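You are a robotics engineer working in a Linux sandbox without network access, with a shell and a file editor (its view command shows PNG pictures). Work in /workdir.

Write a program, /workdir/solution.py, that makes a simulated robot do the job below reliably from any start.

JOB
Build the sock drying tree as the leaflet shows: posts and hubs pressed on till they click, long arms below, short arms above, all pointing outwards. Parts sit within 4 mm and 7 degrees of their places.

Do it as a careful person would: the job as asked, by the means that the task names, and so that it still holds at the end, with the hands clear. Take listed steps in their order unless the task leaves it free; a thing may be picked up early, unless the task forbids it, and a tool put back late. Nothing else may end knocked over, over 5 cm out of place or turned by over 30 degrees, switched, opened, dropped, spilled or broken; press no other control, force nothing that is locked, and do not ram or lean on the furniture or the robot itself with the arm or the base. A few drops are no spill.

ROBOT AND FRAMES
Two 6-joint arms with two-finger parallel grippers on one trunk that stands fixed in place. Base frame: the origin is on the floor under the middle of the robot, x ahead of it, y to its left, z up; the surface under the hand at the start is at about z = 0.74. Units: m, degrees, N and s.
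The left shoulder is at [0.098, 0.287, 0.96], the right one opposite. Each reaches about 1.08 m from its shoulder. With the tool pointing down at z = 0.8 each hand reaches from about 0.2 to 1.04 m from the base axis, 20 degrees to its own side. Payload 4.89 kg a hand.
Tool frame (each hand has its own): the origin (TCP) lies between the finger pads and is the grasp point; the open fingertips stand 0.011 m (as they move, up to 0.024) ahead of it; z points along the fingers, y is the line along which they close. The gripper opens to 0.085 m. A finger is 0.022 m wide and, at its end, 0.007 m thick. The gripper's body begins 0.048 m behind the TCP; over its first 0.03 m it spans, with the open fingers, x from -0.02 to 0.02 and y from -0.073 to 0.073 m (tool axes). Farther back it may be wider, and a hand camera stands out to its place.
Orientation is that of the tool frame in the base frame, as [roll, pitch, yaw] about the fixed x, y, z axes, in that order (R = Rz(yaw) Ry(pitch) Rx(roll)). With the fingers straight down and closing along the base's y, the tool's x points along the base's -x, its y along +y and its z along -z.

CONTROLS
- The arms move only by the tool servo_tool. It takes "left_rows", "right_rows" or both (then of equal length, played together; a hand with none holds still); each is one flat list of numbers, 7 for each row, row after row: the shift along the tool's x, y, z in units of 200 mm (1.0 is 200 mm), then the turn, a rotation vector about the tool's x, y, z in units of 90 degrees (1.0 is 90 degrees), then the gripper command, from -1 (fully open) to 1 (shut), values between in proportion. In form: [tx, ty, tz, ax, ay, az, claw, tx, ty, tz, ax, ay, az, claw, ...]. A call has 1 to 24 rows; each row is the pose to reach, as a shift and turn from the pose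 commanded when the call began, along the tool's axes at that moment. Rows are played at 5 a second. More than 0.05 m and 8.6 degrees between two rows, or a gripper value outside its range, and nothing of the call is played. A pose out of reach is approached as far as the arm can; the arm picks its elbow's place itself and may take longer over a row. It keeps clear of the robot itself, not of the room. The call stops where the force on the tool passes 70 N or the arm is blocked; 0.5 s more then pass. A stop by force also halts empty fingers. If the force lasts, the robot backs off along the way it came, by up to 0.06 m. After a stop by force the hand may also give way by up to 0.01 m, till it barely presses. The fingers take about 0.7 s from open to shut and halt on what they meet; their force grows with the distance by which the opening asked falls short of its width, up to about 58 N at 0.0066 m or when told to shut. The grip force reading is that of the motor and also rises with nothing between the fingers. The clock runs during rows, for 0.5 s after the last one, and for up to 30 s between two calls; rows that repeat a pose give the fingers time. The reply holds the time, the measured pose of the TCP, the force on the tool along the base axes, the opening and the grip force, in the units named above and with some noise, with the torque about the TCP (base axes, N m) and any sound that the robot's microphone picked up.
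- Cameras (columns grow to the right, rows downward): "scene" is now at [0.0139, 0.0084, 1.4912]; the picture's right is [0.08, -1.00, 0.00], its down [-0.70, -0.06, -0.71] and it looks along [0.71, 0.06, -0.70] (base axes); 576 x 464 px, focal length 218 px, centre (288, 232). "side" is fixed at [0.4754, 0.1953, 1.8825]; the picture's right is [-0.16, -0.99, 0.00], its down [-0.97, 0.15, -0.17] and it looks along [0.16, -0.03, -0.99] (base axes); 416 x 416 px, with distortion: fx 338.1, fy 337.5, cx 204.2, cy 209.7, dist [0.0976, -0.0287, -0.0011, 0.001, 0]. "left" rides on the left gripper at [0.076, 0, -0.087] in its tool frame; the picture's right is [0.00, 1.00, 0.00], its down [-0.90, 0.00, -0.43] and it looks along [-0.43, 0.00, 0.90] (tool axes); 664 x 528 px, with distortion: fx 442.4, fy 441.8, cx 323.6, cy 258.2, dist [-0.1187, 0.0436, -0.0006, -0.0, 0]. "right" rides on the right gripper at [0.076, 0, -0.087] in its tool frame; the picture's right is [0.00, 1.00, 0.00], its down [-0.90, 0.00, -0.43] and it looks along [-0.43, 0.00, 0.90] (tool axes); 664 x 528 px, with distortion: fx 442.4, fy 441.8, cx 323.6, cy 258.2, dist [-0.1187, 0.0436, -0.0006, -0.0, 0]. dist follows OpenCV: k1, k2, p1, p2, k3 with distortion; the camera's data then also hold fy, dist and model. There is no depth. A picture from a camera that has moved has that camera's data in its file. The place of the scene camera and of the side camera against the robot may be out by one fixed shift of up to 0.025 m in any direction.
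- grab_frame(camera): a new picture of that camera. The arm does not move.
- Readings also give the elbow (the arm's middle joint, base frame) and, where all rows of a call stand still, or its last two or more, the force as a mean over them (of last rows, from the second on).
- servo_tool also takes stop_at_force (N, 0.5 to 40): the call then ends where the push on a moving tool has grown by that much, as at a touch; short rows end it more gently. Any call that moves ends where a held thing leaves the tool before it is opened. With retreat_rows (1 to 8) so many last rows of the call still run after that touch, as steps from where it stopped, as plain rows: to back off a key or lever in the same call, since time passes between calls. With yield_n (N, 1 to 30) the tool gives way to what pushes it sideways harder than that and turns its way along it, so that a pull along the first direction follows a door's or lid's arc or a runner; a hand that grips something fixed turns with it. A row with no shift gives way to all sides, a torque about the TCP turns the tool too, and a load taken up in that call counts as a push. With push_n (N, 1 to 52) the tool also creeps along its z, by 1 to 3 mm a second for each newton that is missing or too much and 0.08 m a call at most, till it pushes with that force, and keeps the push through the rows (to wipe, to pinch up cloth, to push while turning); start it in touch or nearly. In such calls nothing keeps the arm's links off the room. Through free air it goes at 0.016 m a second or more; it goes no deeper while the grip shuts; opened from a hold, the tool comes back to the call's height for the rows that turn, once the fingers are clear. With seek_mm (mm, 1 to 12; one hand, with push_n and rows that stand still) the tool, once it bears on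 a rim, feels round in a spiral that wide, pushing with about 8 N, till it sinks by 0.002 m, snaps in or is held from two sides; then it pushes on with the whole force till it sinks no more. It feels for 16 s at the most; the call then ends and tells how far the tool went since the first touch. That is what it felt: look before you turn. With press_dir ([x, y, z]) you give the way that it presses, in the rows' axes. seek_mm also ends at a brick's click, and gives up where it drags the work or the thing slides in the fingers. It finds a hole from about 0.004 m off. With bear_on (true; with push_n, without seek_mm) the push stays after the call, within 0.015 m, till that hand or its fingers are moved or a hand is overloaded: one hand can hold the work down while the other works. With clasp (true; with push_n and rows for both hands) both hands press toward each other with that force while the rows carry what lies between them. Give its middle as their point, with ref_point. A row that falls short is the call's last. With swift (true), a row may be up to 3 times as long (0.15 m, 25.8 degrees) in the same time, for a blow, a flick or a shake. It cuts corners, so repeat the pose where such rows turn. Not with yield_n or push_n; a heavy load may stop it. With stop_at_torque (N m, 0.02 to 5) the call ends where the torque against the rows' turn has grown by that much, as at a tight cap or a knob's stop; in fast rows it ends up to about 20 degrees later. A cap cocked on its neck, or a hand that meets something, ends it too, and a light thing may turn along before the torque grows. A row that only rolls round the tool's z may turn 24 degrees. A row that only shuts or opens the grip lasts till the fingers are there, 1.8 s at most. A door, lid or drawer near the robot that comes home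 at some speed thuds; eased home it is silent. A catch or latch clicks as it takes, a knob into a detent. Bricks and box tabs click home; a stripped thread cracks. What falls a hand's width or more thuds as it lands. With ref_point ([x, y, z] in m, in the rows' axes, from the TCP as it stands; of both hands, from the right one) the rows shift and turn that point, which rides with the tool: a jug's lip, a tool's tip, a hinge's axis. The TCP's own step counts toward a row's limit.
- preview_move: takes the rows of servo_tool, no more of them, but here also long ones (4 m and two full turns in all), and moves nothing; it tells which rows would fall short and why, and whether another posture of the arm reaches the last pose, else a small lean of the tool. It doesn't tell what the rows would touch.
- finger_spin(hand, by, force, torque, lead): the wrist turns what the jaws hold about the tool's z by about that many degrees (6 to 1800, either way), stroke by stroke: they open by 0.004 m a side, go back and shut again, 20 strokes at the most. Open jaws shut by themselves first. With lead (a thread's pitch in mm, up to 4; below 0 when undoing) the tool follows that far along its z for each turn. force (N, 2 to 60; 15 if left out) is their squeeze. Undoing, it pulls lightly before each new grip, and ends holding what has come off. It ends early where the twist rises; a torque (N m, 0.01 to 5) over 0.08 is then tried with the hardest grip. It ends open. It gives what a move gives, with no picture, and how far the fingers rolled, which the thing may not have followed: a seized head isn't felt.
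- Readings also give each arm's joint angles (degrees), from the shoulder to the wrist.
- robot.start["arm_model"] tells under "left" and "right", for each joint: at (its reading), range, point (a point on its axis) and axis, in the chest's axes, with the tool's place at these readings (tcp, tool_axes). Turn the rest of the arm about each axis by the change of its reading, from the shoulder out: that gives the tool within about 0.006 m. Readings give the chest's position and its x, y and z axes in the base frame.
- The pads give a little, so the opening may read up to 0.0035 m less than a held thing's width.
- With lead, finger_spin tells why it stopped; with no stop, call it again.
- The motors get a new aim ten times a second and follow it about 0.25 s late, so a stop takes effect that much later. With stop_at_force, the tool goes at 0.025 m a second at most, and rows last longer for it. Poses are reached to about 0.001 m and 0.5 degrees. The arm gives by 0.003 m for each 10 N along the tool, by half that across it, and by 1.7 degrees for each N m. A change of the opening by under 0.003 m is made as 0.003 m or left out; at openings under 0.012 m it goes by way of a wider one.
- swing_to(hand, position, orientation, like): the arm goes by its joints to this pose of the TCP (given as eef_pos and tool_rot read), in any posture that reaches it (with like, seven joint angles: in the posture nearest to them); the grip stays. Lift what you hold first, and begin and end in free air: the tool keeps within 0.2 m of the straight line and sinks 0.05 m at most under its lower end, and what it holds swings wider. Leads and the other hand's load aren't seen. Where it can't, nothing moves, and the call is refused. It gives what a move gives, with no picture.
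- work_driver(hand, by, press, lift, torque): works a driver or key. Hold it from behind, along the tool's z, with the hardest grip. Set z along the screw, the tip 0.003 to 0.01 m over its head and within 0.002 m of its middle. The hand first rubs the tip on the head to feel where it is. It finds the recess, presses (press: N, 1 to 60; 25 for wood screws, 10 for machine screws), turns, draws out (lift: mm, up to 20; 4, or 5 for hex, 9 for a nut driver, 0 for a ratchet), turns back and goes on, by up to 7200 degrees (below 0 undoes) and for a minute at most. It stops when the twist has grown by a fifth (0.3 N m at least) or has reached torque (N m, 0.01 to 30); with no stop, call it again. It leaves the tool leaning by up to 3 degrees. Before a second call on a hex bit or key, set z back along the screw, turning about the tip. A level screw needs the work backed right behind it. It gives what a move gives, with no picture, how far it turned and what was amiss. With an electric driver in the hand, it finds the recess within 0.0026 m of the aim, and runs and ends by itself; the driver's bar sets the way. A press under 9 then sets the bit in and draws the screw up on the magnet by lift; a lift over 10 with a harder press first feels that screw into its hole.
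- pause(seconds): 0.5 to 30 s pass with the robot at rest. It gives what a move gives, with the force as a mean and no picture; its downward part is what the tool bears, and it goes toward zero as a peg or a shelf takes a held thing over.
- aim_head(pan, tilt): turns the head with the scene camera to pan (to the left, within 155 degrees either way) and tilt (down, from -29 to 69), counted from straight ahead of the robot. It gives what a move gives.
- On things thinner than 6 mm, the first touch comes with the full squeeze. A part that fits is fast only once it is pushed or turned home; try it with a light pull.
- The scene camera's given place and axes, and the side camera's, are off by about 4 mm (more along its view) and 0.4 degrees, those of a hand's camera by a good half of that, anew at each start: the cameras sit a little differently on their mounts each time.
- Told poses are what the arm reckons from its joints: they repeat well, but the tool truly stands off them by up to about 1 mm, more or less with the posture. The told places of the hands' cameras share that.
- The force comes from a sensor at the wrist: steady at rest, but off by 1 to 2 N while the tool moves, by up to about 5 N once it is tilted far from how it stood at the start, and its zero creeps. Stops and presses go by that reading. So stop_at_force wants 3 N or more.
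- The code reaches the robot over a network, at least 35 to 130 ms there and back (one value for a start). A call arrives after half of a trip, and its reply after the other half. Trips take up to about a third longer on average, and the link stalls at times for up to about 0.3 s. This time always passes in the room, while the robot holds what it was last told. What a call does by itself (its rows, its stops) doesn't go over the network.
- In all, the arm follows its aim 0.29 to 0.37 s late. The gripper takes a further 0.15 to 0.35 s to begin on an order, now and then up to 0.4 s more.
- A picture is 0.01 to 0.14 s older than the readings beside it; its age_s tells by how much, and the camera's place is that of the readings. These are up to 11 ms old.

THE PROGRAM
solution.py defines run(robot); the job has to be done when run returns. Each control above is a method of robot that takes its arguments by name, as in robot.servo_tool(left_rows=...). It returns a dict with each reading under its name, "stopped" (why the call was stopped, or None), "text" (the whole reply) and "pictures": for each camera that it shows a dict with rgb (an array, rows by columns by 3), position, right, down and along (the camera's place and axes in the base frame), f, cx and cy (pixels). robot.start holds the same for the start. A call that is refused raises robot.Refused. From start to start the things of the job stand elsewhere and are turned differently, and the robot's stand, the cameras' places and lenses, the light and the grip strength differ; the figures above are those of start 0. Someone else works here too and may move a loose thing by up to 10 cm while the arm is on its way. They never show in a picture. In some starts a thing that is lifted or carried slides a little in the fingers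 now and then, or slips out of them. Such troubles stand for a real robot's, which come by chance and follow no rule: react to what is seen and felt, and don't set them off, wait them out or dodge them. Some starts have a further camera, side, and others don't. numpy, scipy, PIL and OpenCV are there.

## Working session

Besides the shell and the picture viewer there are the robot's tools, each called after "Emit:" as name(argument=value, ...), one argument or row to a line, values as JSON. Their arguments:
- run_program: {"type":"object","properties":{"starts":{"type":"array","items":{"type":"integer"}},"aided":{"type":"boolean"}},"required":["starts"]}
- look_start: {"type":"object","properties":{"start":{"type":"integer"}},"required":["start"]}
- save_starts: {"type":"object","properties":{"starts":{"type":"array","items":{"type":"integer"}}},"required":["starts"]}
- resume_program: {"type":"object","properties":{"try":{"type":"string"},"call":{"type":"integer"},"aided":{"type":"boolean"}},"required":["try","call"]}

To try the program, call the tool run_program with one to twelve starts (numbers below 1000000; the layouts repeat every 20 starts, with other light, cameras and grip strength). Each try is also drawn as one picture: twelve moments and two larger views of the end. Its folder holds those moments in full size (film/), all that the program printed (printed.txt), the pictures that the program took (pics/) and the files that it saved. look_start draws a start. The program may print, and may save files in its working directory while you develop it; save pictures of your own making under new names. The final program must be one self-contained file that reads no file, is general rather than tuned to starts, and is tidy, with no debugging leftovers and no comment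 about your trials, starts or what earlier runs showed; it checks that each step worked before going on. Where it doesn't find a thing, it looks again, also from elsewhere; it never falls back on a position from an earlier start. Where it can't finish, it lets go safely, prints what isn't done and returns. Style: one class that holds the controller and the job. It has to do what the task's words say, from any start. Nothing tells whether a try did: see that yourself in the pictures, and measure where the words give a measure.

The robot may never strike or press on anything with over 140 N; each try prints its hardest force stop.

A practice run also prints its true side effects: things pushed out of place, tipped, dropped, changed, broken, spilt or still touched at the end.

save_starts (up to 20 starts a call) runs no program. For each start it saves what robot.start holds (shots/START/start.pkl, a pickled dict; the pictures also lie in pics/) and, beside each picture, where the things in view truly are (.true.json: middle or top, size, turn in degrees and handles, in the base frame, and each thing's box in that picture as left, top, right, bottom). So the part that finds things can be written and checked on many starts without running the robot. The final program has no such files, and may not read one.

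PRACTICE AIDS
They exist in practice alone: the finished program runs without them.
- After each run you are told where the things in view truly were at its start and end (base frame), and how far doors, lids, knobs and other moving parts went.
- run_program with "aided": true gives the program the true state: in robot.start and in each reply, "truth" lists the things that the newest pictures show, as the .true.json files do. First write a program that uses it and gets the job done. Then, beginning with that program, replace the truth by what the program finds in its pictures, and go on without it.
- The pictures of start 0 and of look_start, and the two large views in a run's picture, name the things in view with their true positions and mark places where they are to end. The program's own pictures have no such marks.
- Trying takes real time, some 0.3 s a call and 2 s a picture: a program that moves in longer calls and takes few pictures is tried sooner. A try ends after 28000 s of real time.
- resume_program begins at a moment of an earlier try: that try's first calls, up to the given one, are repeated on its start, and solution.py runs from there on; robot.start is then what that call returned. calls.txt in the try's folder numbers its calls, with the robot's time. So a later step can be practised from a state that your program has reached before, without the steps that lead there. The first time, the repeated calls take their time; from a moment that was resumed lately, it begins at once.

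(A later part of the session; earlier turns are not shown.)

```bash
cd /workdir; cat dev/src/p4*.py dev/src/p5*.py
```

```text
# ---------------------------------------------------------------------------------------------
# The tree, and the ways to hold its parts
# ---------------------------------------------------------------------------------------------

QUARTERS = [frame(yaw=yaw) for yaw in range(0, 360, 90)]

# The leaflet's steps: how many of each kind, the first seat in the foot's frame, and how deep it goes in.
STEPS = {
    "thick post": Record(count=1, seat=frame(z=0.022), depth=0.020),
    "middle hub": Record(count=1, seat=frame(z=0.104), depth=0.018),
    "long arm": Record(count=4, seat=frame(HOLE_RADIUS * MM, 0, 0.109), depth=0.021),
    "thin post": Record(count=1, seat=frame(z=0.130, yaw=45), depth=0.020),
    "knob hub": Record(count=1, seat=frame(z=0.212, yaw=45), depth=0.018),
    "short arm": Record(count=4, seat=frame(yaw=45) @ frame(HOLE_RADIUS * MM, 0, 0.217), depth=0.021),
}
STOREYS = (list(STEPS)[:3], list(STEPS)[3:])


def names_of(kind):
    count = STEPS[kind].count if kind in STEPS else 1
    return [kind] if count == 1 else [f"{kind} {number + 1}" for number in range(count)]


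def kind_of(name):
    return name.rstrip(" 1234")


def other_than(hand):
    return HANDS[1 - HANDS.index(hand)]


def trunk_of(tree):
    return {name: place for name, place in tree.items() if "arm" not in name}


def joined(members):
    return [body for name, place in members.items() for body in placed(SHAPES[kind_of(name)], place)]


@lru_cache(maxsize=None)
def rests(kind):
    """The poses in which a thing may rest on a level top, the upright one first."""
    shape = SHAPES[kind]
    centre = np.average([body.middle for body in shape], axis=0, weights=[body.half.prod() for body in shape])[1:]
    outline = corners_of(shape)[:, 1:]
    outline = outline[ConvexHull(outline).vertices]
    sides = [end - start for start, end in zip(outline, np.roll(outline, -1, axis=0))
             if MM < (centre - start) @ unit(end - start) < np.linalg.norm(end - start) - MM]
    rolls = sorted((-np.degrees(np.arctan2(z, y)) for y, z in sides), key=abs)
    return [resting(shape, roll) for roll in (rolls if kind in STEPS else rolls[:1])]


def landings(kind):
    """The poses in which a thing may be let go, each with the rest that it then takes, the upright ones first."""
    upright, *lying = rests(kind)
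    tipped = [(resting(SHAPES[kind], roll), upright) for roll in (TIPPED, -TIPPED) if "arm" in kind]
    return [(upright, upright), *tipped, *zip(lying, lying)]


def postures(kind, stance):
    """The poses of a thing that is "upright", "lying" or "propped" on a level top, turned every way."""
    if stance == "propped":
        return [frame(yaw=yaw) @ resting(SHAPES[kind], roll, pitch)
                for roll, pitch, yaw in product(range(0, 360, 90), (-45, 45), range(0, 360, 10)) if kind in STEPS]
    size = np.ptp(corners_of(SHAPES[kind]), axis=0)
    is_square = abs(size[0] - size[1]) < MM
    return [frame(yaw=yaw) @ rest for rest in rests(kind)[:1 if stance == "upright" else None]
            if not (is_square and rest[2, 1] < -0.1)
            for yaw in range(0, 90 if is_square and abs(rest[2, 2]) > 0.99 else 360, 6 if size.max() > 0.09 else 10)]


def settled(kind, pose, leeway=0.006):
    """The resting pose on the table that is within the leeway of this pose, or None."""
    for rest in rests(kind):
        result = frame(z=TABLE, yaw=yaw_of(pose)) @ rest
        shift = middle_of(SHAPES[kind], pose) - middle_of(SHAPES[kind], result)
        if angle(result, pose) < 7 and abs(shift[2]) < leeway:
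            return shifted(result, *shift[:2])
    return None


def grasps(opening, width, *ways):
    """The ways to hold one kind of part: tool poses in its frame, and costs that are nil if they suit building."""
    tools, costs = zip(*ways)
    return Record(opening=opening, width=width, tools=np.array(tools), costs=np.array(costs))


def all_round(height, middle, reach, leans):
    """From straight above at that height, and leaning about the middle."""
    return ([(turn @ frame(z=height) @ DOWN, 0) for turn in QUARTERS]
            + [(turn @ frame(z=middle, pitch=lean) @ frame(z=reach) @ DOWN, 0.6 if lean == -25 else 1)
               for turn, lean in product(QUARTERS, leans)])


def by_bar(*places):
    """Closing across the bar at these places along it."""
    return [(frame(x, 0, 0.035, pitch=lean) @ frame(yaw=yaw) @ DOWN,
             0.3 * (x != places[0]) + 0.02 * abs(lean) + yaw / 1e4)
            for x, yaw, lean in product(places, (0, 180), (0, -25, 25))]


def by_clip(*places):
    """Closing along the bar, so that the hand can roll an arm that has fallen over."""
    fingertips = ((55, 5.4, 5.2), (90, -6, 8.5), (135, 0.7, 13.4), (180, 0, 18))   # lean, y and z in mm
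    return [(frame(x, side * y * MM, z * MM, roll=-side * lean) @ frame(z=fingertip(0.012), yaw=yaw) @ DOWN, 1 + 4 * x)
            for x, (lean, y, z), side, yaw in product(places, fingertips, (1, -1), (90, 270))]


def suits(tools):
    """Which of the tool poses point down steeply enough and close nearly level."""
    return (tools[..., 2, 2] < -0.38) & (np.abs(tools[..., 2, 1]) < 0.5)


def fits_rest(ways, rest):
    """Which of the ways to hold a part leave the hand clear of the top that it rests on."""
    balls = carried(hand_balls(ways.opening), rest @ ways.tools)
    return suits(rest @ ways.tools) & ((balls[..., 2] - balls[..., 3]).min(axis=1) > 0.001)


POST_GRASPS = all_round(0.087, 0.065, 0.024, (-25, -45, 45, -65, 65, -90, 90))
HUB_GRASPS = all_round(0.028, 0.013, 0.018, (-25, -45, 45, -90, 90, -135, 135, 180))
GRASPS = {
    "foot": grasps(0.06, 0.026, *all_round(0.050, 0.030, 0.022, (-25,))),
    "thick post": grasps(0.045, 0.019, *POST_GRASPS),
    "thin post": grasps(0.042, 0.015, *POST_GRASPS),
    "middle hub": grasps(FULL_OPENING, 0.059, *HUB_GRASPS),
    "knob hub": grasps(FULL_OPENING, 0.059, *HUB_GRASPS),
    "long arm": grasps(0.034, 0.012, *by_bar(0.032, 0.0905), *by_clip(0.068, 0.113)),
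    "short arm": grasps(0.034, 0.012, *by_bar(0.032, 0.0855), *by_clip(0.063, 0.108)),
}
# Tool poses about a point that is to be pinched just inside the pads' lower corner; x leads towards the hand.
PINCHES = [frame(z=0.002, pitch=lean) @ frame(7 * MM * -(lean > 0), 0, 0.02, yaw=roll) @ DOWN
           for lean, roll in (*product((0, 25, 45, 62), (0, 180)), (0, 90), (0, 270))]
DRAGS = (0.14, 0.06)           # how far a part that cannot be picked up is drawn
HOVER, CLOSE = 0.075, 0.04     # how far short of a grasp the hand looks at the part
LIFT = 0.06                    # how far a part is raised straight up
MOVING_COST = 1.0              # the price of carrying a part to another spot, in the units of the grasps' costs
REPEAT_COST = 4.0              # the price of each further try with the same hand and grasp
OVERHANG_COST = 20.0           # the price of having something above a part
# The room that a route should leave, best first: to joint limits, things and table, for a swing, to the table's edge.
MARGINS = ((0, 0.02, 0.06, 0.005, 0.07), (0, 0.02, 0.06, 0.005, -1), (0, 0.02, 0.06, -1, -1), (0, 0.008, 0.04, -1, -1))
NO_WAY = 100.0
MOST_PICKS, MOST_SETBACKS, MOST_IN_A_ROW, MOST_KNOCKS = 12, 40, 5, 1
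TIPPED = 15                    # an arm that is let go with this roll rocks upright
FALLEN = ("lying", "propped")
SEARCH_ORDER = ("foot", "holder", "middle hub", "knob hub", "long arm", "short arm", "thick post", "thin post")
PROBES = ((0, 0), (1.6, 0), (-1.6, 0), (0, 1.6), (0, -1.6), (3.2, 0), (-3.2, 0))   # mm off a seat, in tool axes
SURVEYS = (((0.58, 0.14, 15), (0.58, 0.14, -14), (0.58, 0.44, -14), (0.58, 0.44, 15)),   # x, y, lean of the hand
           ((0.68, 0.02, 20), (0.5, 0.02, -5), (0.5, 0.3, -5), (0.68, 0.3, 20), (0.68, 0.56, 5)))


def seats(kind):
    return np.array([turn @ STEPS[kind].seat for turn in QUARTERS])


def tree_with(kinds):
    """The members of a tree that has all the parts of these kinds."""
    return {"foot": np.eye(4), **{name: seat for kind in kinds for name, seat in zip(names_of(kind), seats(kind))}}


def is_home(seen, place):
    """Whether a part that was seen in that pose sits in its place; it cannot sit too deep."""
    x, y, z = (seen - place)[:3, 3]
    return np.hypot(x, y) < 0.004 and -0.006 < z < 0.003 and angle(seen, place) < 5


def steps_before(kind):
    return list(STEPS)[:list(STEPS).index(kind)]


# ---------------------------------------------------------------------------------------------
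# The controller and the job
# ---------------------------------------------------------------------------------------------

class TreeBuilder:
    """Moves the robot and builds the tree.  A step that goes wrong raises RuntimeError."""

    def __init__(self, robot):
        self.robot = robot
        self.tools, self.widths, self.forces = {}, {}, {}
        self.troubles = (RuntimeError, ValueError, robot.Refused)
        self.clicks = self.setbacks = self.knocks = self.drags = 0
        self.picks = {name: np.zeros((len(HANDS), len(GRASPS[kind].costs)))    # counted by hand and grasp
                      for kind in GRASPS for name in names_of(kind)}
        self.read(robot.start)
        self.aims = dict(self.tools)           # hand: the pose last commanded
        self.openings = dict(self.widths)      # hand: the opening last asked for
        self.mounts = {hand: inverse(self.tools[hand]) @ told_pose(robot.start["pictures"][hand]) for hand in HANDS}
        self.calibrated = {}                   # hand: the foot's pose when the mount of its camera was measured
        self.table_colours = {}                # hand: the table's colour as its camera shows it
        self.table_seen = np.zeros(MAP_SIZE, bool)
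        self.table_edge = np.zeros(MAP_SIZE)   # how far each map cell lies inside the free table top
        self.free_space = free_space(self.table_seen)
        self.poses = {}                        # name: pose, of each thing at rest, as last seen
        self.astray = [name for kind in SHAPES if kind not in IN_HOLDER for name in names_of(kind)]
        self.loads = {}                        # hand: the name of what it holds, and its pose in the tool frame
        self.tree = {"foot": np.eye(4)}        # name: pose in the foot's frame, of the parts built in
        self.rack = {"holder": np.eye(4), **IN_HOLDER}
        self.site = None                       # the pose that the foot is to have

    # ----- Moving -----

    def read(self, reply):
        for hand in HANDS:
            self.tools[hand] = frame(*reply[hand + "_eef_pos"], *reply[hand + "_tool_rot"])
            self.widths[hand] = min(reply[hand + "_width"], FULL_OPENING)
            self.forces[hand] = np.linalg.norm(reply[hand + "_ft_force"])
        self.clicks += "snap" in (reply.get("heard") or "")
        return reply

    def play(self, hand, poses, **options):
        """One servo call through the tool poses; gives the reason if it was stopped.

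        The rows count from the commanded pose, and the joints settle up to a millimetre off it.
        So that pose is reckoned along, and only drawn towards the readings.
        """
        units, claw = np.repeat([0.2, np.pi / 2], 3), 1 - 2 * self.openings[hand] / FULL_OPENING
        rows = [float(value) for pose in poses for value in (*untwist(inverse(self.aims[hand]) @ pose) / units, claw)]
        stopped = self.read(self.robot.servo_tool(**{hand + "_rows": rows}, **options))["stopped"]
        aim, tool = poses[-1], self.tools[hand]
        is_there = not stopped and distance(aim, tool) < 0.002 and angle(aim, tool) < 1.5
        self.aims[hand] = aim @ twist(untwist(inverse(aim) @ tool) * (0.3 if is_there else 1))
        return stopped

    def follow(self, hand, courses):
        """Moves from course to course, easing into and out of each stretch."""
        calls = [[]]
        for start, end in zip(courses, courses[1:]):
            corners = np.linspace(start, end, 2 + int(row_count(start, end) / 14))
            for first, last in zip(corners, corners[1:]):
                share = np.linspace(0, 1, 1 + int(np.ceil(1.5 * row_count(first, last))))[1:, None]
                if len(calls[-1]) + len(share) > 22:
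                    calls.append([])
                calls[-1] += list(first + (last - first) * (3 - 2 * share) * share ** 2)
        calls[-1] += [courses[-1]] * 2
        for rows in calls:
            tools = tools_on(np.array(rows))
            for _ in range(3):
                stopped = self.play(hand, tools)
                if stopped:
                    self.knocks += "left the tool" not in stopped
                    raise RuntimeError(f"the {hand} hand {stopped}")
                error = distance(self.tools[hand], tools[-1])
                tools = tools[-1:].repeat(2, axis=0)
                if not 0.003 < error < 0.04 or self.forces[hand] > 14:
                    break
            if error > 0.003:
                raise RuntimeError(f"the {hand} hand fell short of its aim")

    def move(self, hand, goal):
        """Moves in a straight line."""
        self.follow(hand, [course_of(hand, self.aims[hand]), course_of(hand, goal)])

    def feel(self, hand, goal, force, step=0.005):
        """Moves slowly in a straight line, and tells whether a touch ended the move."""
        start, end = course_of(hand, self.aims[hand]), course_of(hand, goal)
        count = int(np.clip(np.ceil(distance(self.tools[hand], goal) / step), 1, 23))
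        courses = np.vstack([np.linspace(start, end, count + 1)[1:], end])
        return bool(self.play(hand, tools_on(courses), stop_at_force=force))

    def set_fingers(self, hand, opening):
        self.openings[hand] = opening
        self.play(hand, [self.aims[hand]] * 2)

    def bodies(self, *left_out):
        return [body for name, pose in self.poses.items() if name not in left_out
                for body in placed(SHAPES[kind_of(name)], pose)]

    def room(self, hand, tools, opening, bodies, load=None):
        """For each tool pose: the room to the joints' limits, to the things around and to the table."""
        balls = hand_balls(opening)
        if load:
            balls = np.vstack([balls, *carried(part_balls(kind_of(load.name)), load.grip[None])])
        arm, slack = arm_posture(hand, tools)
        balls = np.concatenate([carried(balls, tools), arm], axis=1)
        around = np.minimum(gaps(balls, bodies), map_value(self.free_space, balls) - balls[..., 3])
        return np.stack([slack, around.min(1), (balls[..., 2] - balls[..., 3]).min(1) - TABLE], axis=1)

    def route(self, hand, goal):
        """The shortest of a family of routes that keeps its distance from everything, or None.

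        If it can, it also keeps a load over the table and leaves it room to swing down in the fingers.
        """
        start, end = course_of(hand, self.aims[hand]), course_of(hand, goal)
        bodies, load = self.bodies(), self.loads.get(hand)
        opening = self.widths[hand]
        sweep = swing_balls(kind_of(load.name), load.grip) if load else hand_balls(opening)[:1]
< truncated lines 290-303 >
...lg.norm((path - course) * [1, 1, 0, 0.1, 0.1, 0.1], axis=1, keepdims=True)
                wanted = np.minimum(wanted, room - 0.002 + 0.15 * away)
            return all((room_on(path[k::4]) >= wanted[k::4]).all() for k in range(min(4, len(path))))

        at_ends = room_on(np.array([start, end]))
        if at_ends[1, :3].min() < -0.002:
            return None
        routes = [[start, end]]
        for height, pull_out, pull_in in product(max(start[2], end[2]) + 0.035 * np.arange(9), *[(0, 0.08, 0.2)] * 2):
            first, last = raised(start, height, pull_out), raised(end, height, pull_in)
            routes += [[start, first, last, end], [start, first, np.append(first[:3], last[3:]), last, end],
                       [start, first, np.append(last[:3], first[3:]), last, end]]
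        routes.sort(key=lambda courses: sum(row_count(a, b) for a, b in zip(courses, courses[1:])))
        return next((courses for wanted in MARGINS for courses in routes if is_free(courses, wanted)), None)

    def travel(self, hand, *goals):
        """Goes to the first of the goals that can be reached, with the other hand out of the way."""
        courses = next(filter(None, (self.route(hand, goal) for goal in goals)), None)
        if courses is None:
            raise RuntimeError(f"the {hand} hand has no free route")
        self.park(other_than(hand))
        self.follow(hand, courses)

    def park(self, hand):
        if distance(self.tools[hand], HOMES[hand]) > 0.02:
            courses = self.route(hand, HOMES[hand])
            if courses is None:
                raise RuntimeError(f"the {hand} hand cannot get out of the way")
            self.follow(hand, courses)

    # ----- Seeing -----

    def look(self, hand):
        picture = self.robot.grab_frame(camera=hand)["pictures"][hand]
        view = pinhole_view(picture, self.tools[hand] @ self.mounts[hand])
        view.is_calibrated = hand in self.calibrated
        view = without(view, placed(gripper_shape(self.widths[hand]), self.tools[hand]))
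        colour = table_colour(view)
        if colour is not None:
            self.table_colours[hand] = colour
        view.paints = paint_maps(view.rgb, self.table_colours.get(hand, np.array([120, 140, 120])))
        return view

    def past_load(self, hand, view):
        """The view without the pixels that the hand's load covers."""
        load = self.loads.get(hand)
        return without(view, placed(SHAPES[kind_of(load.name)], self.tools[hand] @ load.grip)) if load else view

    def survey_views(self, stations):
        """Pictures of the whole table from above everything on it."""
        views = []
        for hand in HANDS:
            self.park(other_than(hand))
            for x, y, lean in stations:
                courses = self.route(hand, frame(x, y * SIDES[hand], 1.13, pitch=-lean) @ DOWN)
                if courses:
                    self.follow(hand, courses)
                    views.append(self.past_load(hand, self.look(hand)))
        return views

    def map_table(self, views=()):
        """Adds the table top in the views to the map, and what lies under the known things, till the work begins."""
        if self.calibrated:
            return
        for view in views:
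            is_table = cv2.blur(view.paints["table"] * view.usable, (7, 7))
            self.table_seen |= sample(is_table, project(view, map_points())) > 0.6
        is_covered = gaps(as_balls(map_points() + 0.012 * UP), self.bodies()) < 0.02
        table = ndimage.binary_opening(self.table_seen) | is_covered
        table = closed(table, 0.02)
        labels, _ = ndimage.label(table)
        if not table.any():
            raise RuntimeError("the table is not in sight")
        table = labels == np.bincount(labels[table]).argmax()
        self.table_edge = ndimage.distance_transform_edt(table) * MAP_CELL
        self.free_space = free_space(table)

    def group(self, name):
        """The things that are joined to this one, with their poses in the frame of the first of them."""
        return self.tree if name in self.tree else self.rack if name in self.rack else {name: np.eye(4)}

    def note(self, name, pose):
        """Notes the pose of the frame of the thing's group."""
        self.poses.update({member: pose @ place for member, place in self.group(name).items()})

    def refine(self, views, name, shape, guess, others):
        """Fits a group's shape, resting on the table if it seems to, and leaning on something otherwise."""
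        kind = kind_of(next(iter(self.group(name))))
        spread, leeway = (ON_TABLE, 0.006) if all(view.is_calibrated for view in views) else (NEAR_TABLE, 0.015)

        def fitted(guess, spread, reaches=(5, 3, 2, 2)):
            result = examine(views, shape, guess, spread, others, reaches=reaches, pivot=level_pivot(shape, guess))
            result.rest = settled(kind, result.pose, leeway)
            return result

        results, rest = [], settled(kind, guess, leeway)
        if rest is None:
            results = [fitted(guess, ANYHOW), fitted(guess, ANYHOW, (20, 10, 5, 3, 2))]
            rest = max(results, key=lambda result: result.support).rest
        if rest is not None:
            rough = fitted(rest, spread, (20, 10, 5, 3, 2))
            turns = range(-30, 46, 15) if list(self.group(name)) == ["foot"] else ()
            results += [rough, fitted(rest, spread)] + [fitted(rough.pose @ frame(yaw=turn), spread) for turn in turns]
        best = max(results, key=lambda result: result.support * (1 if result.rest is None else 1.1))
        best.pose = best.pose if best.rest is None else best.rest
        return best

    def identify(self, views, kind, stance):
        """Searches the views for things of that kind that are astray, and notes those that it finds over the table."""
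        names, may_lie = [name for name in self.astray if kind_of(name) == kind], stance != "upright"
        if not names or not views:
            return
        shape = joined(trunk_of(self.group(names[0])) if kind == "foot" else self.group(names[0]))
        others = self.bodies(*(member for name in self.astray for member in self.group(name)))
        area, spread = (self.table_edge > 0, ANYHOW) if may_lie else (closed(self.table_edge > 0, 0.1), NEAR_TABLE)
        results = [self.refine(views if may_lie else [view], names[0], shape, result.pose, others)
                   for view in views for result in detect(view, shape, postures(kind, stance), spread, others, area)]
        guesses = [self.poses[name] for name in names if name in self.poses]
        if kind in STEPS and may_lie and "foot" in self.poses:
            guesses += list(self.poses["foot"] @ self.free_seats(kind))
        results += [self.refine(views, names[0], shape, guess, others) for guess in guesses]
        for result in sorted(results, key=lambda result: -result.merit - result.in_sight):
            middle = as_balls(apply(result.pose, [shape[0].middle]))
            has_room = map_value(area, middle)[0] and gaps(middle, others)[0] > 0.004
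            if names and result.is_good and result.in_sight > 0.25 and has_room:
                name = names.pop(0)
                turns = QUARTERS if name == "foot" and name in self.poses else QUARTERS[:1]
                last = self.poses.get(name, result.pose)
                pose = min((result.pose @ turn for turn in turns), key=lambda pose: angle(pose, last))
                self.note(name, pose)
                self.astray.remove(name)
                others += placed(shape, pose)

    def search(self):
        """Looks for the things that are astray: first about where they were, then all over the table.

        Every setback changes the viewpoints.
        """
        change = 0.04 * ((self.setbacks + 1) % 3 - 1)
        for name, order in product(list(self.astray), (1, -1)):
            if name in self.astray and name in self.poses:
                last = middle_of(SHAPES[kind_of(name)], self.poses[name])
                below, hands = np.append(last[:2], TABLE), self.nearest_hands(last)[::order]
                views = [self.look_at(below, 0.27 + change / 2, hands, (-60, -30, 0, 30, 60)),
                         self.look_at(below, 0.36 - change, hands, (-150, -120, -90, 90, 120, 150)),
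                         not self.is_on_table(name) and self.look_at(last, 0.22 + change / 2, hands)]
                for stance in FALLEN:
                    self.identify(list(filter(None, views)), kind_of(name), stance)
        for stations in SURVEYS:
            if self.astray:
                views = self.survey_views(np.add(stations, [change, -change, 0]))
                self.map_table(views)
                for stance, kind in product(FALLEN if self.calibrated else ["upright"], SEARCH_ORDER):
                    self.identify(views, kind, stance)
                self.map_table()
        if self.astray:
            raise RuntimeError(f"the {kind_of(self.astray[0])} is not to be seen")

    def viewpoints(self, hand, point, reach, rolls):
        """Free tool poses from which the camera sees the point from that far, the nearest first."""
        sight_line = self.mounts[hand][:3, 3] + reach * np.array([-0.26, 0, 0.966])
        x, y, _ = point - ARM_BASES[hand]
        heading = frame(yaw=np.degrees(np.arctan2(y, x)))
        tools = np.array([frame(*point) @ heading @ frame(pitch=-lean) @ frame(yaw=roll) @ DOWN @ frame(*-sight_line)
                          for lean, roll in product((0, 15, 30), rolls)])
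        room = self.room(hand, tools, self.widths[hand], self.bodies(), self.loads.get(hand))
        here = course_of(hand, self.aims[hand])
        return sorted(tools[(room > [0.005, 0.025, 0.06]).all(axis=1)],
                      key=lambda tool: row_count(here, course_of(hand, tool)) + 200 * (1 + tool[2, 2]))

    def look_at(self, point, reach, hands, rolls=range(-150, 151, 30)):
        """A picture of the point by the first of the hands that can get one, or None."""
        for hand in hands:
            for tool in self.viewpoints(hand, point, reach, rolls)[:4]:
                self.park(other_than(hand))
                courses = self.route(hand, tool)
                if courses:
                    self.follow(hand, courses)
                    return self.past_load(hand, self.look(hand))
        return None

    def nearest_hands(self, point):
        return sorted(HANDS, key=lambda hand: (hand in self.loads, np.linalg.norm(point - ARM_BASES[hand])))

    def doubt(self, name, reason):
        """Notes the thing as astray, so that it will be searched for, and raises the reason."""
        self.astray.append(name)
        raise RuntimeError(reason)

    def locate(self, views, name, focus=None):
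        """Brings the pose of the thing and its group up to date, or notes it as astray.

        focus names the members that the fit goes by.
        """
        members = self.group(name)
        chosen = {member: members[member] for member in focus or members}
        guess = self.poses[name] @ inverse(members[name])
        result = self.refine(views, name, joined(chosen), guess, self.bodies(*chosen))
        if not result.is_good:
            self.doubt(next(iter(members)), f"the {kind_of(name)} is not where it was")
        self.note(name, result.pose)

    def weigh_up(self, hand, view):
        """Finds how the load lies between the fingers; tells whether it was seen there.

        Its weight makes a load swing about the pads if its middle lies beside them, and sink otherwise.
        """
        load = self.loads[hand]
        shape, tool = SHAPES[kind_of(load.name)], self.tools[hand]
        others = self.bodies() + placed(gripper_shape(self.widths[hand] + 0.001), tool)
        view = Record(**{**vars(view), "usable": view.framed})
        lever = middle_of(shape, load.grip)[0]
        swings = abs(lever) > LEAST_LEVER

        def slid(grip, x=0, z=0, swing=0):
            return frame(x * MM, 0, z * MM) @ swung(grip, -np.sign(lever) * swing)

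        def fitted(grip, spread, reaches, flanks=1.0):
            result = examine([view], shape, tool @ grip, spread, others, reaches=reaches,
                             pivot=inverse(grip) @ PADS, flanks=flanks)
            result.grip = inverse(tool) @ result.pose
            return result

        def is_far(grip):
            return distance(inverse(grip) @ PADS, inverse(load.grip) @ PADS) > 0.01 or angle(grip, load.grip) > 7

        centred = fitted(load.grip, (0.1, 1, 0.1, 0.3, 0.1, 0.3), (6, 3, 2)).grip
        amounts = np.arange(-2, 12, 0.5)
        grips = [slid(centred, swing=amount) if swings else slid(centred, z=amount) for amount in amounts]
        contrasts = np.array([crosswise_contrast(view, placed(shape, tool @ grip), others) for grip in grips])
        spread = (0.3, 0.5, 0.3, 0.3, 0.5, 0.3) if swings else (0.3, 0.5, 1, 0.3, 0.3, 0.3)
        result = fitted(grips[np.argmax(contrasts - 0.07 * np.abs(amounts))], spread, (3, 2, 2), 0.1)
        if result.found < 0.6:
            grips = [slid(load.grip, *slide) for slide in
                     product(range(-12, 13, 6), range(-6, 19, 6), range(-40, 137 if swings else 41, 8))]
            grips.sort(key=lambda grip: -agreement(view, placed(shape, tool @ grip), others)[0])
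            rival = max((fitted(grip, (2, 0.5, 2, 0.3, 3, 0.3), (20, 10, 5, 3, 2)) for grip in grips[:8]),
                        key=lambda rival: rival.merit)
            if is_far(rival.grip) and rival.merit > result.merit + 0.15:
                result = rival
        if result.found < 0.4 or result.score < 0.4:
            return False
        has_slid_far, load.grip = is_far(result.grip), result.grip
        if has_slid_far:
            raise RuntimeError(f"the {kind_of(load.name)} has slid far in the fingers")
        return True

    def calibrate(self, hand):
        """Finds how the camera sits on the hand, from pictures taken all round the foot where it now stands."""
        if hand in self.calibrated and distance(self.calibrated[hand], self.poses["foot"]) < 0.02:
            return
        point = apply(self.poses["foot"], [0, 0, 0.04])
        views = [self.look_at(point, reach, [hand], rolls) for reach, rolls in
                 ((0.2, (-120, -90)), (0.2, (0, -30, 30)), (0.2, (120, 90)), (0.32, (90, 60, 30, 0)))]
        views = list(filter(None, views))
        if len(views) < 3:
            return
        self.locate(views[:1], "foot")
        result = examine(views, joined(self.tree), self.poses["foot"], (5, 5, 0.1, 0.01, 0.01, 5),
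                         self.bodies(*self.tree), reaches=(16, 10, 5, 3, 2, 2), mount_spread=(2, 2, 3, 0.3, 0.3, 0.3))
        if result.found < 0.7:
            raise RuntimeError(f"the {hand} camera's pictures of the foot do not agree")
        self.note("foot", result.pose)
        self.mounts[hand] = self.mounts[hand] @ result.seat
        self.calibrated[hand] = result.pose
```

```bash
cd /workdir; sed -n 145,420p runs/021_start10/dev.txt | cut -c1-200 | head -230
```

```text
  [404] sight knob hub [636.6, -468.9, 740.0, 0.0, 0.0, 17.1] sc 0.87 f 1.00 v 1.00
INJECT 410 knob hub
  [411 t=830.8] stopped= heard=thud, thud
  [412 t=832.4] stopped= heard=thud
TROUBLE 412 injected drop.
  [422] identify knob hub [730.4, -197.9, 784.6, 93.4, -45.1, 16.7] sc 0 f 0
spot knob hub None
[422] DRAG knob hub [730.4, -197.9, 784.6, 93.4, -45.1, 16.7]
TROUBLE 428 the fingers did not close on the knob hub.
TROUBLE 483 the knob hub is not to be seen.
TROUBLE 532 the knob hub is not to be seen.
TROUBLE 582 the knob hub is not to be seen.
TROUBLE 632 the knob hub is not to be seen.
  [636] identify knob hub [1009.9, -433.3, 786.7, 164.2, -42.6, -9.6] sc 0 f 0
spot knob hub None
[636] DRAG knob hub [1009.9, -433.3, 786.7, 164.2, -42.6, -9.6]
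TROUBLE 641 the fingers did not close on the knob hub.
TROUBLE 692 the knob hub is not to be seen.
TROUBLE 741 the knob hub is not to be seen.
  [767] identify knob hub [1016.2, -462.5, 782.5, 160.7, -46.9, -2.6] sc 0 f 0
spot knob hub None
[767] DRAG knob hub [1016.2, -462.5, 782.5, 160.7, -46.9, -2.6]
TROUBLE 771 the fingers did not close on the knob hub.
TROUBLE 822 the knob hub is not to be seen.
  [871] identify knob hub [1011.8, -464.9, 792.5, 157.5, -48.1, 2.7] sc 0 f 0
spot knob hub None
[871] DRAG knob hub [1011.8, -464.9, 792.5, 157.5, -48.1, 2.7]
TROUBLE 875 the fingers did not close on the knob hub.
TROUBLE 926 the knob hub is not to be seen.
TROUBLE 975 the knob hub is not to be seen.
  [1024] identify knob hub [1010.8, -464.7, 792.6, 157.3, -50.4, 2.5] sc 0 f 0
spot knob hub None
[1024] DRAG knob hub [1010.8, -464.7, 792.6, 157.3, -50.4, 2.5]
TROUBLE 1028 the fingers did not close on the knob hub.
TROUBLE 1078 the knob hub is not to be seen.
TROUBLE 1127 the knob hub is not to be seen.
  [1154] identify knob hub [668.8, 58.1, 799.5, 172.8, -52.2, 21.2] sc 0 f 0
spot knob hub None
[1154] DRAG knob hub [668.8, 58.1, 799.5, 172.8, -52.2, 21.2]
  [1159 t=2992.4] stopped=stopped in row 3 (left hand): the force on the tool changed by as much as was asked; the commanded pose now li heard=None
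TROUBLE 1160 the fingers did not close on the knob hub.
  [1194] identify knob hub [665.7, 63.9, 810.0, 172.4, -55.4, 21.0] sc 0 f 0
spot knob hub None
[1194] DRAG knob hub [665.7, 63.9, 810.0, 172.4, -55.4, 21.0]
  [1199 t=3101.4] stopped=stopped in row 3 (left hand): the force on the tool changed by as much as was asked; the commanded pose now li heard=None
TROUBLE 1200 the fingers did not close on the knob hub.
TROUBLE 1255 the knob hub is not to be seen.
  [1270] identify knob hub [695.9, 75.8, 792.0, -172.3, -42.6, -82.6] sc 0 f 0
spot knob hub ('right', np.int64(25), [580.0, -120.0, 792.0, 180.0, 0.0, -90.0], np.float64(23.84))
[1270 t=3307.9] pick right knob hub 25
  [1273] sight knob hub [694.6, 74.9, 791.7, -164.8, -42.8, -87.4] sc 0.61 f 0.48 v 0.61
  [1275] sight knob hub [701.8, 78.0, 791.0, -166.4, -42.5, -89.4] sc 0.64 f 0.13 v 0.17
TROUBLE 1275 the knob hub is not where it was.
TROUBLE 1329 the knob hub is not to be seen.
TROUBLE 1380 the knob hub is not to be seen.
TROUBLE 1431 the knob hub is not to be seen.
TROUBLE 1483 the knob hub is not to be seen.
  [1488] identify knob hub [351.5, -8.8, 781.0, 92.5, -45.2, -163.0] sc 0 f 0
spot knob hub None
spot short arm 4 ('left', np.int64(0), [460.0, -177.8, 740.0, 0.0, 0.0, 90.0], np.float64(20.12))
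[1488 t=4014.0] pick left short arm 4 0
  [1493] sight short arm 4 [357.3, -129.6, 740.0, 0.0, 0.0, 90.5] sc 0.92 f 0.91 v 0.99
  [1495] sight short arm 4 [357.5, -129.1, 740.0, 0.0, 0.0, 90.5] sc 0.92 f 0.92 v 0.98
  [1501] load short arm 4 [0.1, -0.1, 0.0, 0.0, -0.1, 0.1] sc True f 0
  [1504 t=4056.8] stopped=stopped in row 9 (left hand): the force on the tool changed by as much as was asked; the commanded pose now li heard=None
  [1507] sight short arm 4 [460.2, -178.3, 740.0, 0.0, 0.0, 90.0] sc 0.91 f 0.91 v 1.00
spot knob hub None
[1507] DRAG knob hub [351.5, -8.8, 781.0, 92.5, -45.2, -163.0]
TROUBLE 1513 the fingers did not close on the knob hub.
TROUBLE 1565 the knob hub is not to be seen.
TROUBLE 1615 the knob hub is not to be seen.
TROUBLE 1665 the knob hub is not to be seen.
TROUBLE 1716 the knob hub is not to be seen.
TROUBLE 1766 the knob hub is not to be seen.
```

```bash
cd /workdir; cat dev/src/p6*.py
```

```text
    # ----- Planning -----

    def handling(self, ways, poses, bodies, rise, to_build):
        """The cost, by pose of the part, hand and grasp, of getting at it there and of raising it that far."""
        tools = np.asarray(poses)[:, None] @ ways.tools
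        chosen = suits(tools) & ((ways.costs == 0) | (not to_build))
        costs = np.full((len(HANDS), *chosen.shape), NO_WAY)
        tools = tools[chosen]
        tools = np.concatenate([tools, frame(z=rise) @ tools, tools @ frame(z=-0.03), tools @ frame(z=-0.11)])
        for number, hand in enumerate(HANDS if chosen.any() else ()):
            room = self.room(hand, tools, ways.opening, bodies).reshape(4, -1, 3) * [1, 1, 3]
            room[-1, :, 0] += 0.03     # that far back the arm may come in from the side
            room = room.min(axis=(0, 2))
            cost = ways.costs[np.nonzero(chosen)[1]] + 2 * ramp(-room, -0.015, 0) ** 2
            costs[number][chosen] = np.where(room > 0.002, cost, NO_WAY)
        return costs.swapaxes(0, 1)

    def fetching(self, kind, pose, bodies, to_build=False, ways=None):
        """The cost, by hand and grasp, of picking a part up from that pose or of putting it down there."""
        costs = self.handling(ways or GRASPS[kind], [pose], bodies, LIFT, to_build)[0]
        column = carried(part_balls(kind), np.array([shifted(pose, z=z) for z in np.arange(LIFT, 0.25, 0.03)]))
        return costs + OVERHANG_COST * (gaps(column, bodies).min() < 0.012)

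    def reluctance(self, name):
        """The extra cost, by hand and grasp, of the ways that have been tried on the part more than once."""
        return REPEAT_COST * np.maximum(self.picks[name] - 1, 0)

    def seating(self, kind, site, loose):
        """The cost, by free seat, hand and grasp, of building a part of that kind into a tree at the site."""
        bodies = loose + placed(joined(tree_with(steps_before(kind))), site)
        return self.handling(GRASPS[kind], site @ self.free_seats(kind), bodies, STEPS[kind].depth + 0.055, True)

    def outlook(self, kind, site, *left_out):
        """The loose bodies, and those of the tree, when parts of that kind are built in at the site."""
        kinds = steps_before(kind) + [kind] * (STEPS[kind].count > 1)
        gone = [name for name in self.poses if kind_of(name) in ("foot", *steps_before(kind))]
        return self.bodies(*gone, *self.tree, *left_out), placed(joined(tree_with(kinds)), site)

    def free_seats(self, kind):
        taken = self.tree.values()
        return np.array([seat for seat in seats(kind) if not any(np.allclose(seat, other) for other in taken)])

    def assignment(self, kind, site):
        """Pairs the loose parts of a kind with free seats; gives the steps, the cheapest first.

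        A step without a hand is one whose part has to be moved to another spot beforehand.
        """
        names, free = [name for name in names_of(kind) if name not in self.tree], self.free_seats(kind)
        loose, _ = self.outlook(kind, site, *names_of(kind))
        at_seats = self.seating(kind, site, loose)
        if STEPS[kind].count > 1 and gaps(carried(part_balls(kind), site @ seats(kind)), loose).min() < 0.015:
            at_seats += NO_WAY
        steps = []
        for name in names:
            loose, tree = self.outlook(kind, site, name)
            bodies = loose + tree if self.is_on_table(name) else self.bodies(name)
            costs = self.fetching(kind, self.poses[name], bodies, True) + self.reluctance(name) + at_seats
            if name not in self.rack and self.is_underfoot(name, site):
                costs += NO_WAY
            for seat, cost, at_seat in zip(free, costs, at_seats):
                hand, grasp = np.unravel_index(cost.argmin(), cost.shape)
                by_detour = at_seat.min() + MOVING_COST * (1 + 4 * (name in self.rack))
                is_direct = cost.min() < OVERHANG_COST
                steps.append(Record(name=name, seat=seat, grasp=grasp, hand=HANDS[hand] if is_direct else None,
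                                    cost=cost.min() if is_direct else by_detour))
        table = np.array([step.cost for step in steps]).reshape(len(names), len(free))
        return sorted((steps[row * len(free) + column] for row, column in zip(*linear_sum_assignment(table))),
                      key=lambda step: step.cost)

    def is_on_table(self, name):
        return apply(self.poses[name], corners_of(SHAPES[kind_of(name)]))[:, 2].min() < TABLE + 0.015

    def is_underfoot(self, name, site):
        """Whether the part is in the way of a foot that has yet to be moved to the site."""
        balls = carried(part_balls(kind_of(name)), self.poses[name][None])
        return distance(site, self.poses["foot"]) > 0.005 and gaps(balls, placed(SHAPES["foot"], site)).min() < 0.012

    def leaving(self, name, bodies):
        """Where the part is, the ways to hold it, and by hand and way the cost of taking it from there."""
        ways = GRASPS[kind_of(name)]
        for hand, load in self.loads.items():
            if load.name == name:
                return Record(pose=self.tools[hand] @ load.grip,
                              ways=grasps(ways.opening, ways.width, (inverse(load.grip), 0)),
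                              costs=np.array([[NO_WAY * (other != hand)] for other in HANDS]))
        costs = self.fetching(kind_of(name), self.poses[name], bodies) + self.reluctance(name)
        return Record(pose=self.poses[name], ways=ways, costs=costs)

    def transfer(self, name, start, spots, bodies):
        """The cheapest way to carry a part from its start to one of the spots, among these bodies."""
        costs = np.array([self.fetching(kind_of(name), spot, bodies, ways=start.ways) for spot in spots]) + start.costs
        spot, hand, grasp = np.unravel_index(costs.argmin(), costs.shape)
        return Record(cost=costs.min(), spot=spots[spot], hand=HANDS[hand], grasp=grasp)

    def foot_transfer(self, site, bodies):
        return self.transfer("foot", self.leaving("foot", bodies), site @ np.array(QUARTERS), bodies)

    def choose_site(self):
        """Where the foot should stand, so that the tree is built with the fewest and the roomiest moves."""
        foot = self.poses["foot"]
        loose = [name for name in self.poses if name not in self.rack and name not in self.tree]
        sites = [(0.0, foot)] if settled("foot", foot) is not None else []
        for x, y in product(np.arange(0.44, 0.8, 0.025), np.arange(-0.25, 0.26, 0.025)):
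            site = frame(x, y, TABLE)
            if map_value(self.table_edge, [[x, y]])[0] > 0.11 and not self.is_underfoot("holder", site):
                least = MOVING_COST * (1 + sum(self.is_underfoot(name, site) for name in loose))
                sites += [(least + distance(site, foot), site @ frame(yaw=yaw)) for yaw in range(0, 90, 15)]
        best_cost, best_site = NO_WAY, None
        for least, site in sorted(sites, key=lambda item: item[0]):
            if least > best_cost - 0.5:
                break
            cost = 0.0 if site is foot else MOVING_COST + distance(site, foot)
            for kind in reversed(STEPS):
                if cost < best_cost:
                    cost += sum(step.cost for step in self.assignment(kind, site))
            if cost < best_cost and site is not foot:
                staying = self.bodies("foot", *(name for name in loose if self.is_underfoot(name, site)))
                cost += self.foot_transfer(site, staying).cost
            if cost < best_cost:
                best_cost, best_site = cost, site
        if best_site is None:
            raise RuntimeError("there is no place where the hands could build the tree")
        return best_site

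    def prospects(self, name):
        """A function that tells what it will cost to build the part in from an upright pose."""
        kind = kind_of(name)
        if kind == "foot":
            return lambda pose: 0
        loose, tree = self.outlook(kind, self.site, name)
        at_seats = self.seating(kind, self.site, loose)
        at_seats = at_seats[at_seats.min(axis=(1, 2)) < NO_WAY] + self.reluctance(name)

        def cost(pose):
            by_seat = (self.fetching(kind, pose, loose + tree, True) + at_seats).min(axis=(1, 2))
            if by_seat.min(initial=NO_WAY) >= OVERHANG_COST:
                return NO_WAY
            return np.minimum(by_seat - at_seats.min(axis=(1, 2)), 2).mean()
        return cost

    def choose_spot(self, name, margin=0.03):
        """A way to carry the part to a free spot, as upright as can be, from which it can go on, or None."""
        kind, bodies = kind_of(name), self.bodies(name)
        shape, start = SHAPES[kind], self.leaving(name, bodies)
        keep_off = bodies + placed(SHAPES["foot"][:kind != "foot"], self.site)
        places = [frame(x, y, TABLE, yaw=yaw) for x, y, yaw
                  in product(np.arange(0.42, 0.9, 0.04), np.arange(-0.52, 0.53, 0.04), range(0, 360, 45))]
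        efforts = [distance(place, frame(*middle_of(shape, start.pose)))
                   + angle(place, frame(yaw=yaw_of(start.pose))) / 900 for place in places]
        upright, onward = self.prospects(name), np.zeros(len(GRASPS[kind].costs), bool)
        for rank, (rest, outcome) in enumerate(landings(kind)):
            best = Record(cost=NO_WAY)
            for number in np.argsort(efforts) if (start.costs[:, fits_rest(start.ways, rest)] < NO_WAY).any() else ():
                place, balls = places[number], carried(part_balls(kind), places[number] @ rest[None])
                if efforts[number] > best.cost - 0.1 - (rank > 0):
                    break
                if map_value(self.table_edge, balls).min() < 0.04 or gaps(balls, keep_off, margin).min() < margin:
                    continue
                later = (upright(place @ outcome) if outcome is rests(kind)[0]
                         else self.fetching(kind, place @ outcome, bodies)[:, onward].min(initial=NO_WAY))
                if later < NO_WAY:
                    way = self.transfer(name, start, [place @ rest], bodies)
                    way.cost, way.outcome = way.cost + efforts[number] + later, place @ outcome
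                    best = min(best, way, key=lambda way: way.cost)
            if best.cost < NO_WAY:
                return best
            onward |= fits_rest(GRASPS[kind], rest)
        return None

    def pinches(self, name):
        """Ways to pinch a part anyhow and to draw it over the table to a freer place, the best first."""
        kind, pose, bodies = kind_of(name), self.poses[name], self.bodies(name)
        main, balls = SHAPES[kind][0], carried(part_balls(kind), pose[None])[0]
        opening = min(GRASPS[kind].width + 0.03, FULL_OPENING)
        reach = (main.half - 0.008) * (main.half > 0.03)
        points = np.unique(apply(pose, main.middle + np.outer(np.linspace(-1, 1, 7), reach)), axis=0)
        ways = []
        for heading, length in product((frame(yaw=yaw) for yaw in range(0, 360, 15)), DRAGS):
            path = np.array([frame(*share * length * heading[:2, 0], 0.004) for share in (0.1, 0.25, 0.5, 0.75, 1)])
            column = carried(balls, np.array([frame(z=height) @ path[-1] for height in (0, 0.1, 0.2)]))
            if gaps(carried(balls, path), bodies).min() < -0.003 or map_value(self.table_edge, column).min() < 0.02:
                continue
            freedom = gaps(column, bodies, 0.08).min()
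            for hand in HANDS:
                tools = np.array([frame(*point) @ heading @ pinch for point, pinch in product(points, PINCHES)])
                stages = [(tools @ frame(z=-back), opening, self.bodies()) for back in (0, 0.015, 0.03, 0.07, 0.11)]
                stages += [(step @ tools, GRASPS[kind].width, bodies) for step in path]
                room = np.min([self.room(hand, *stage) + [0, 0, 0.01] for stage in stages], axis=(0, 2))
                ways += [Record(hand=hand, tool=tool, opening=opening, end=path[-1] @ tool,
                                merit=freedom + length / 4 + 10 * min(gap, 0.006))
                         for tool, gap in zip(tools, room) if gap > 0.0005]
        return sorted(ways, key=lambda way: -way.merit)
```

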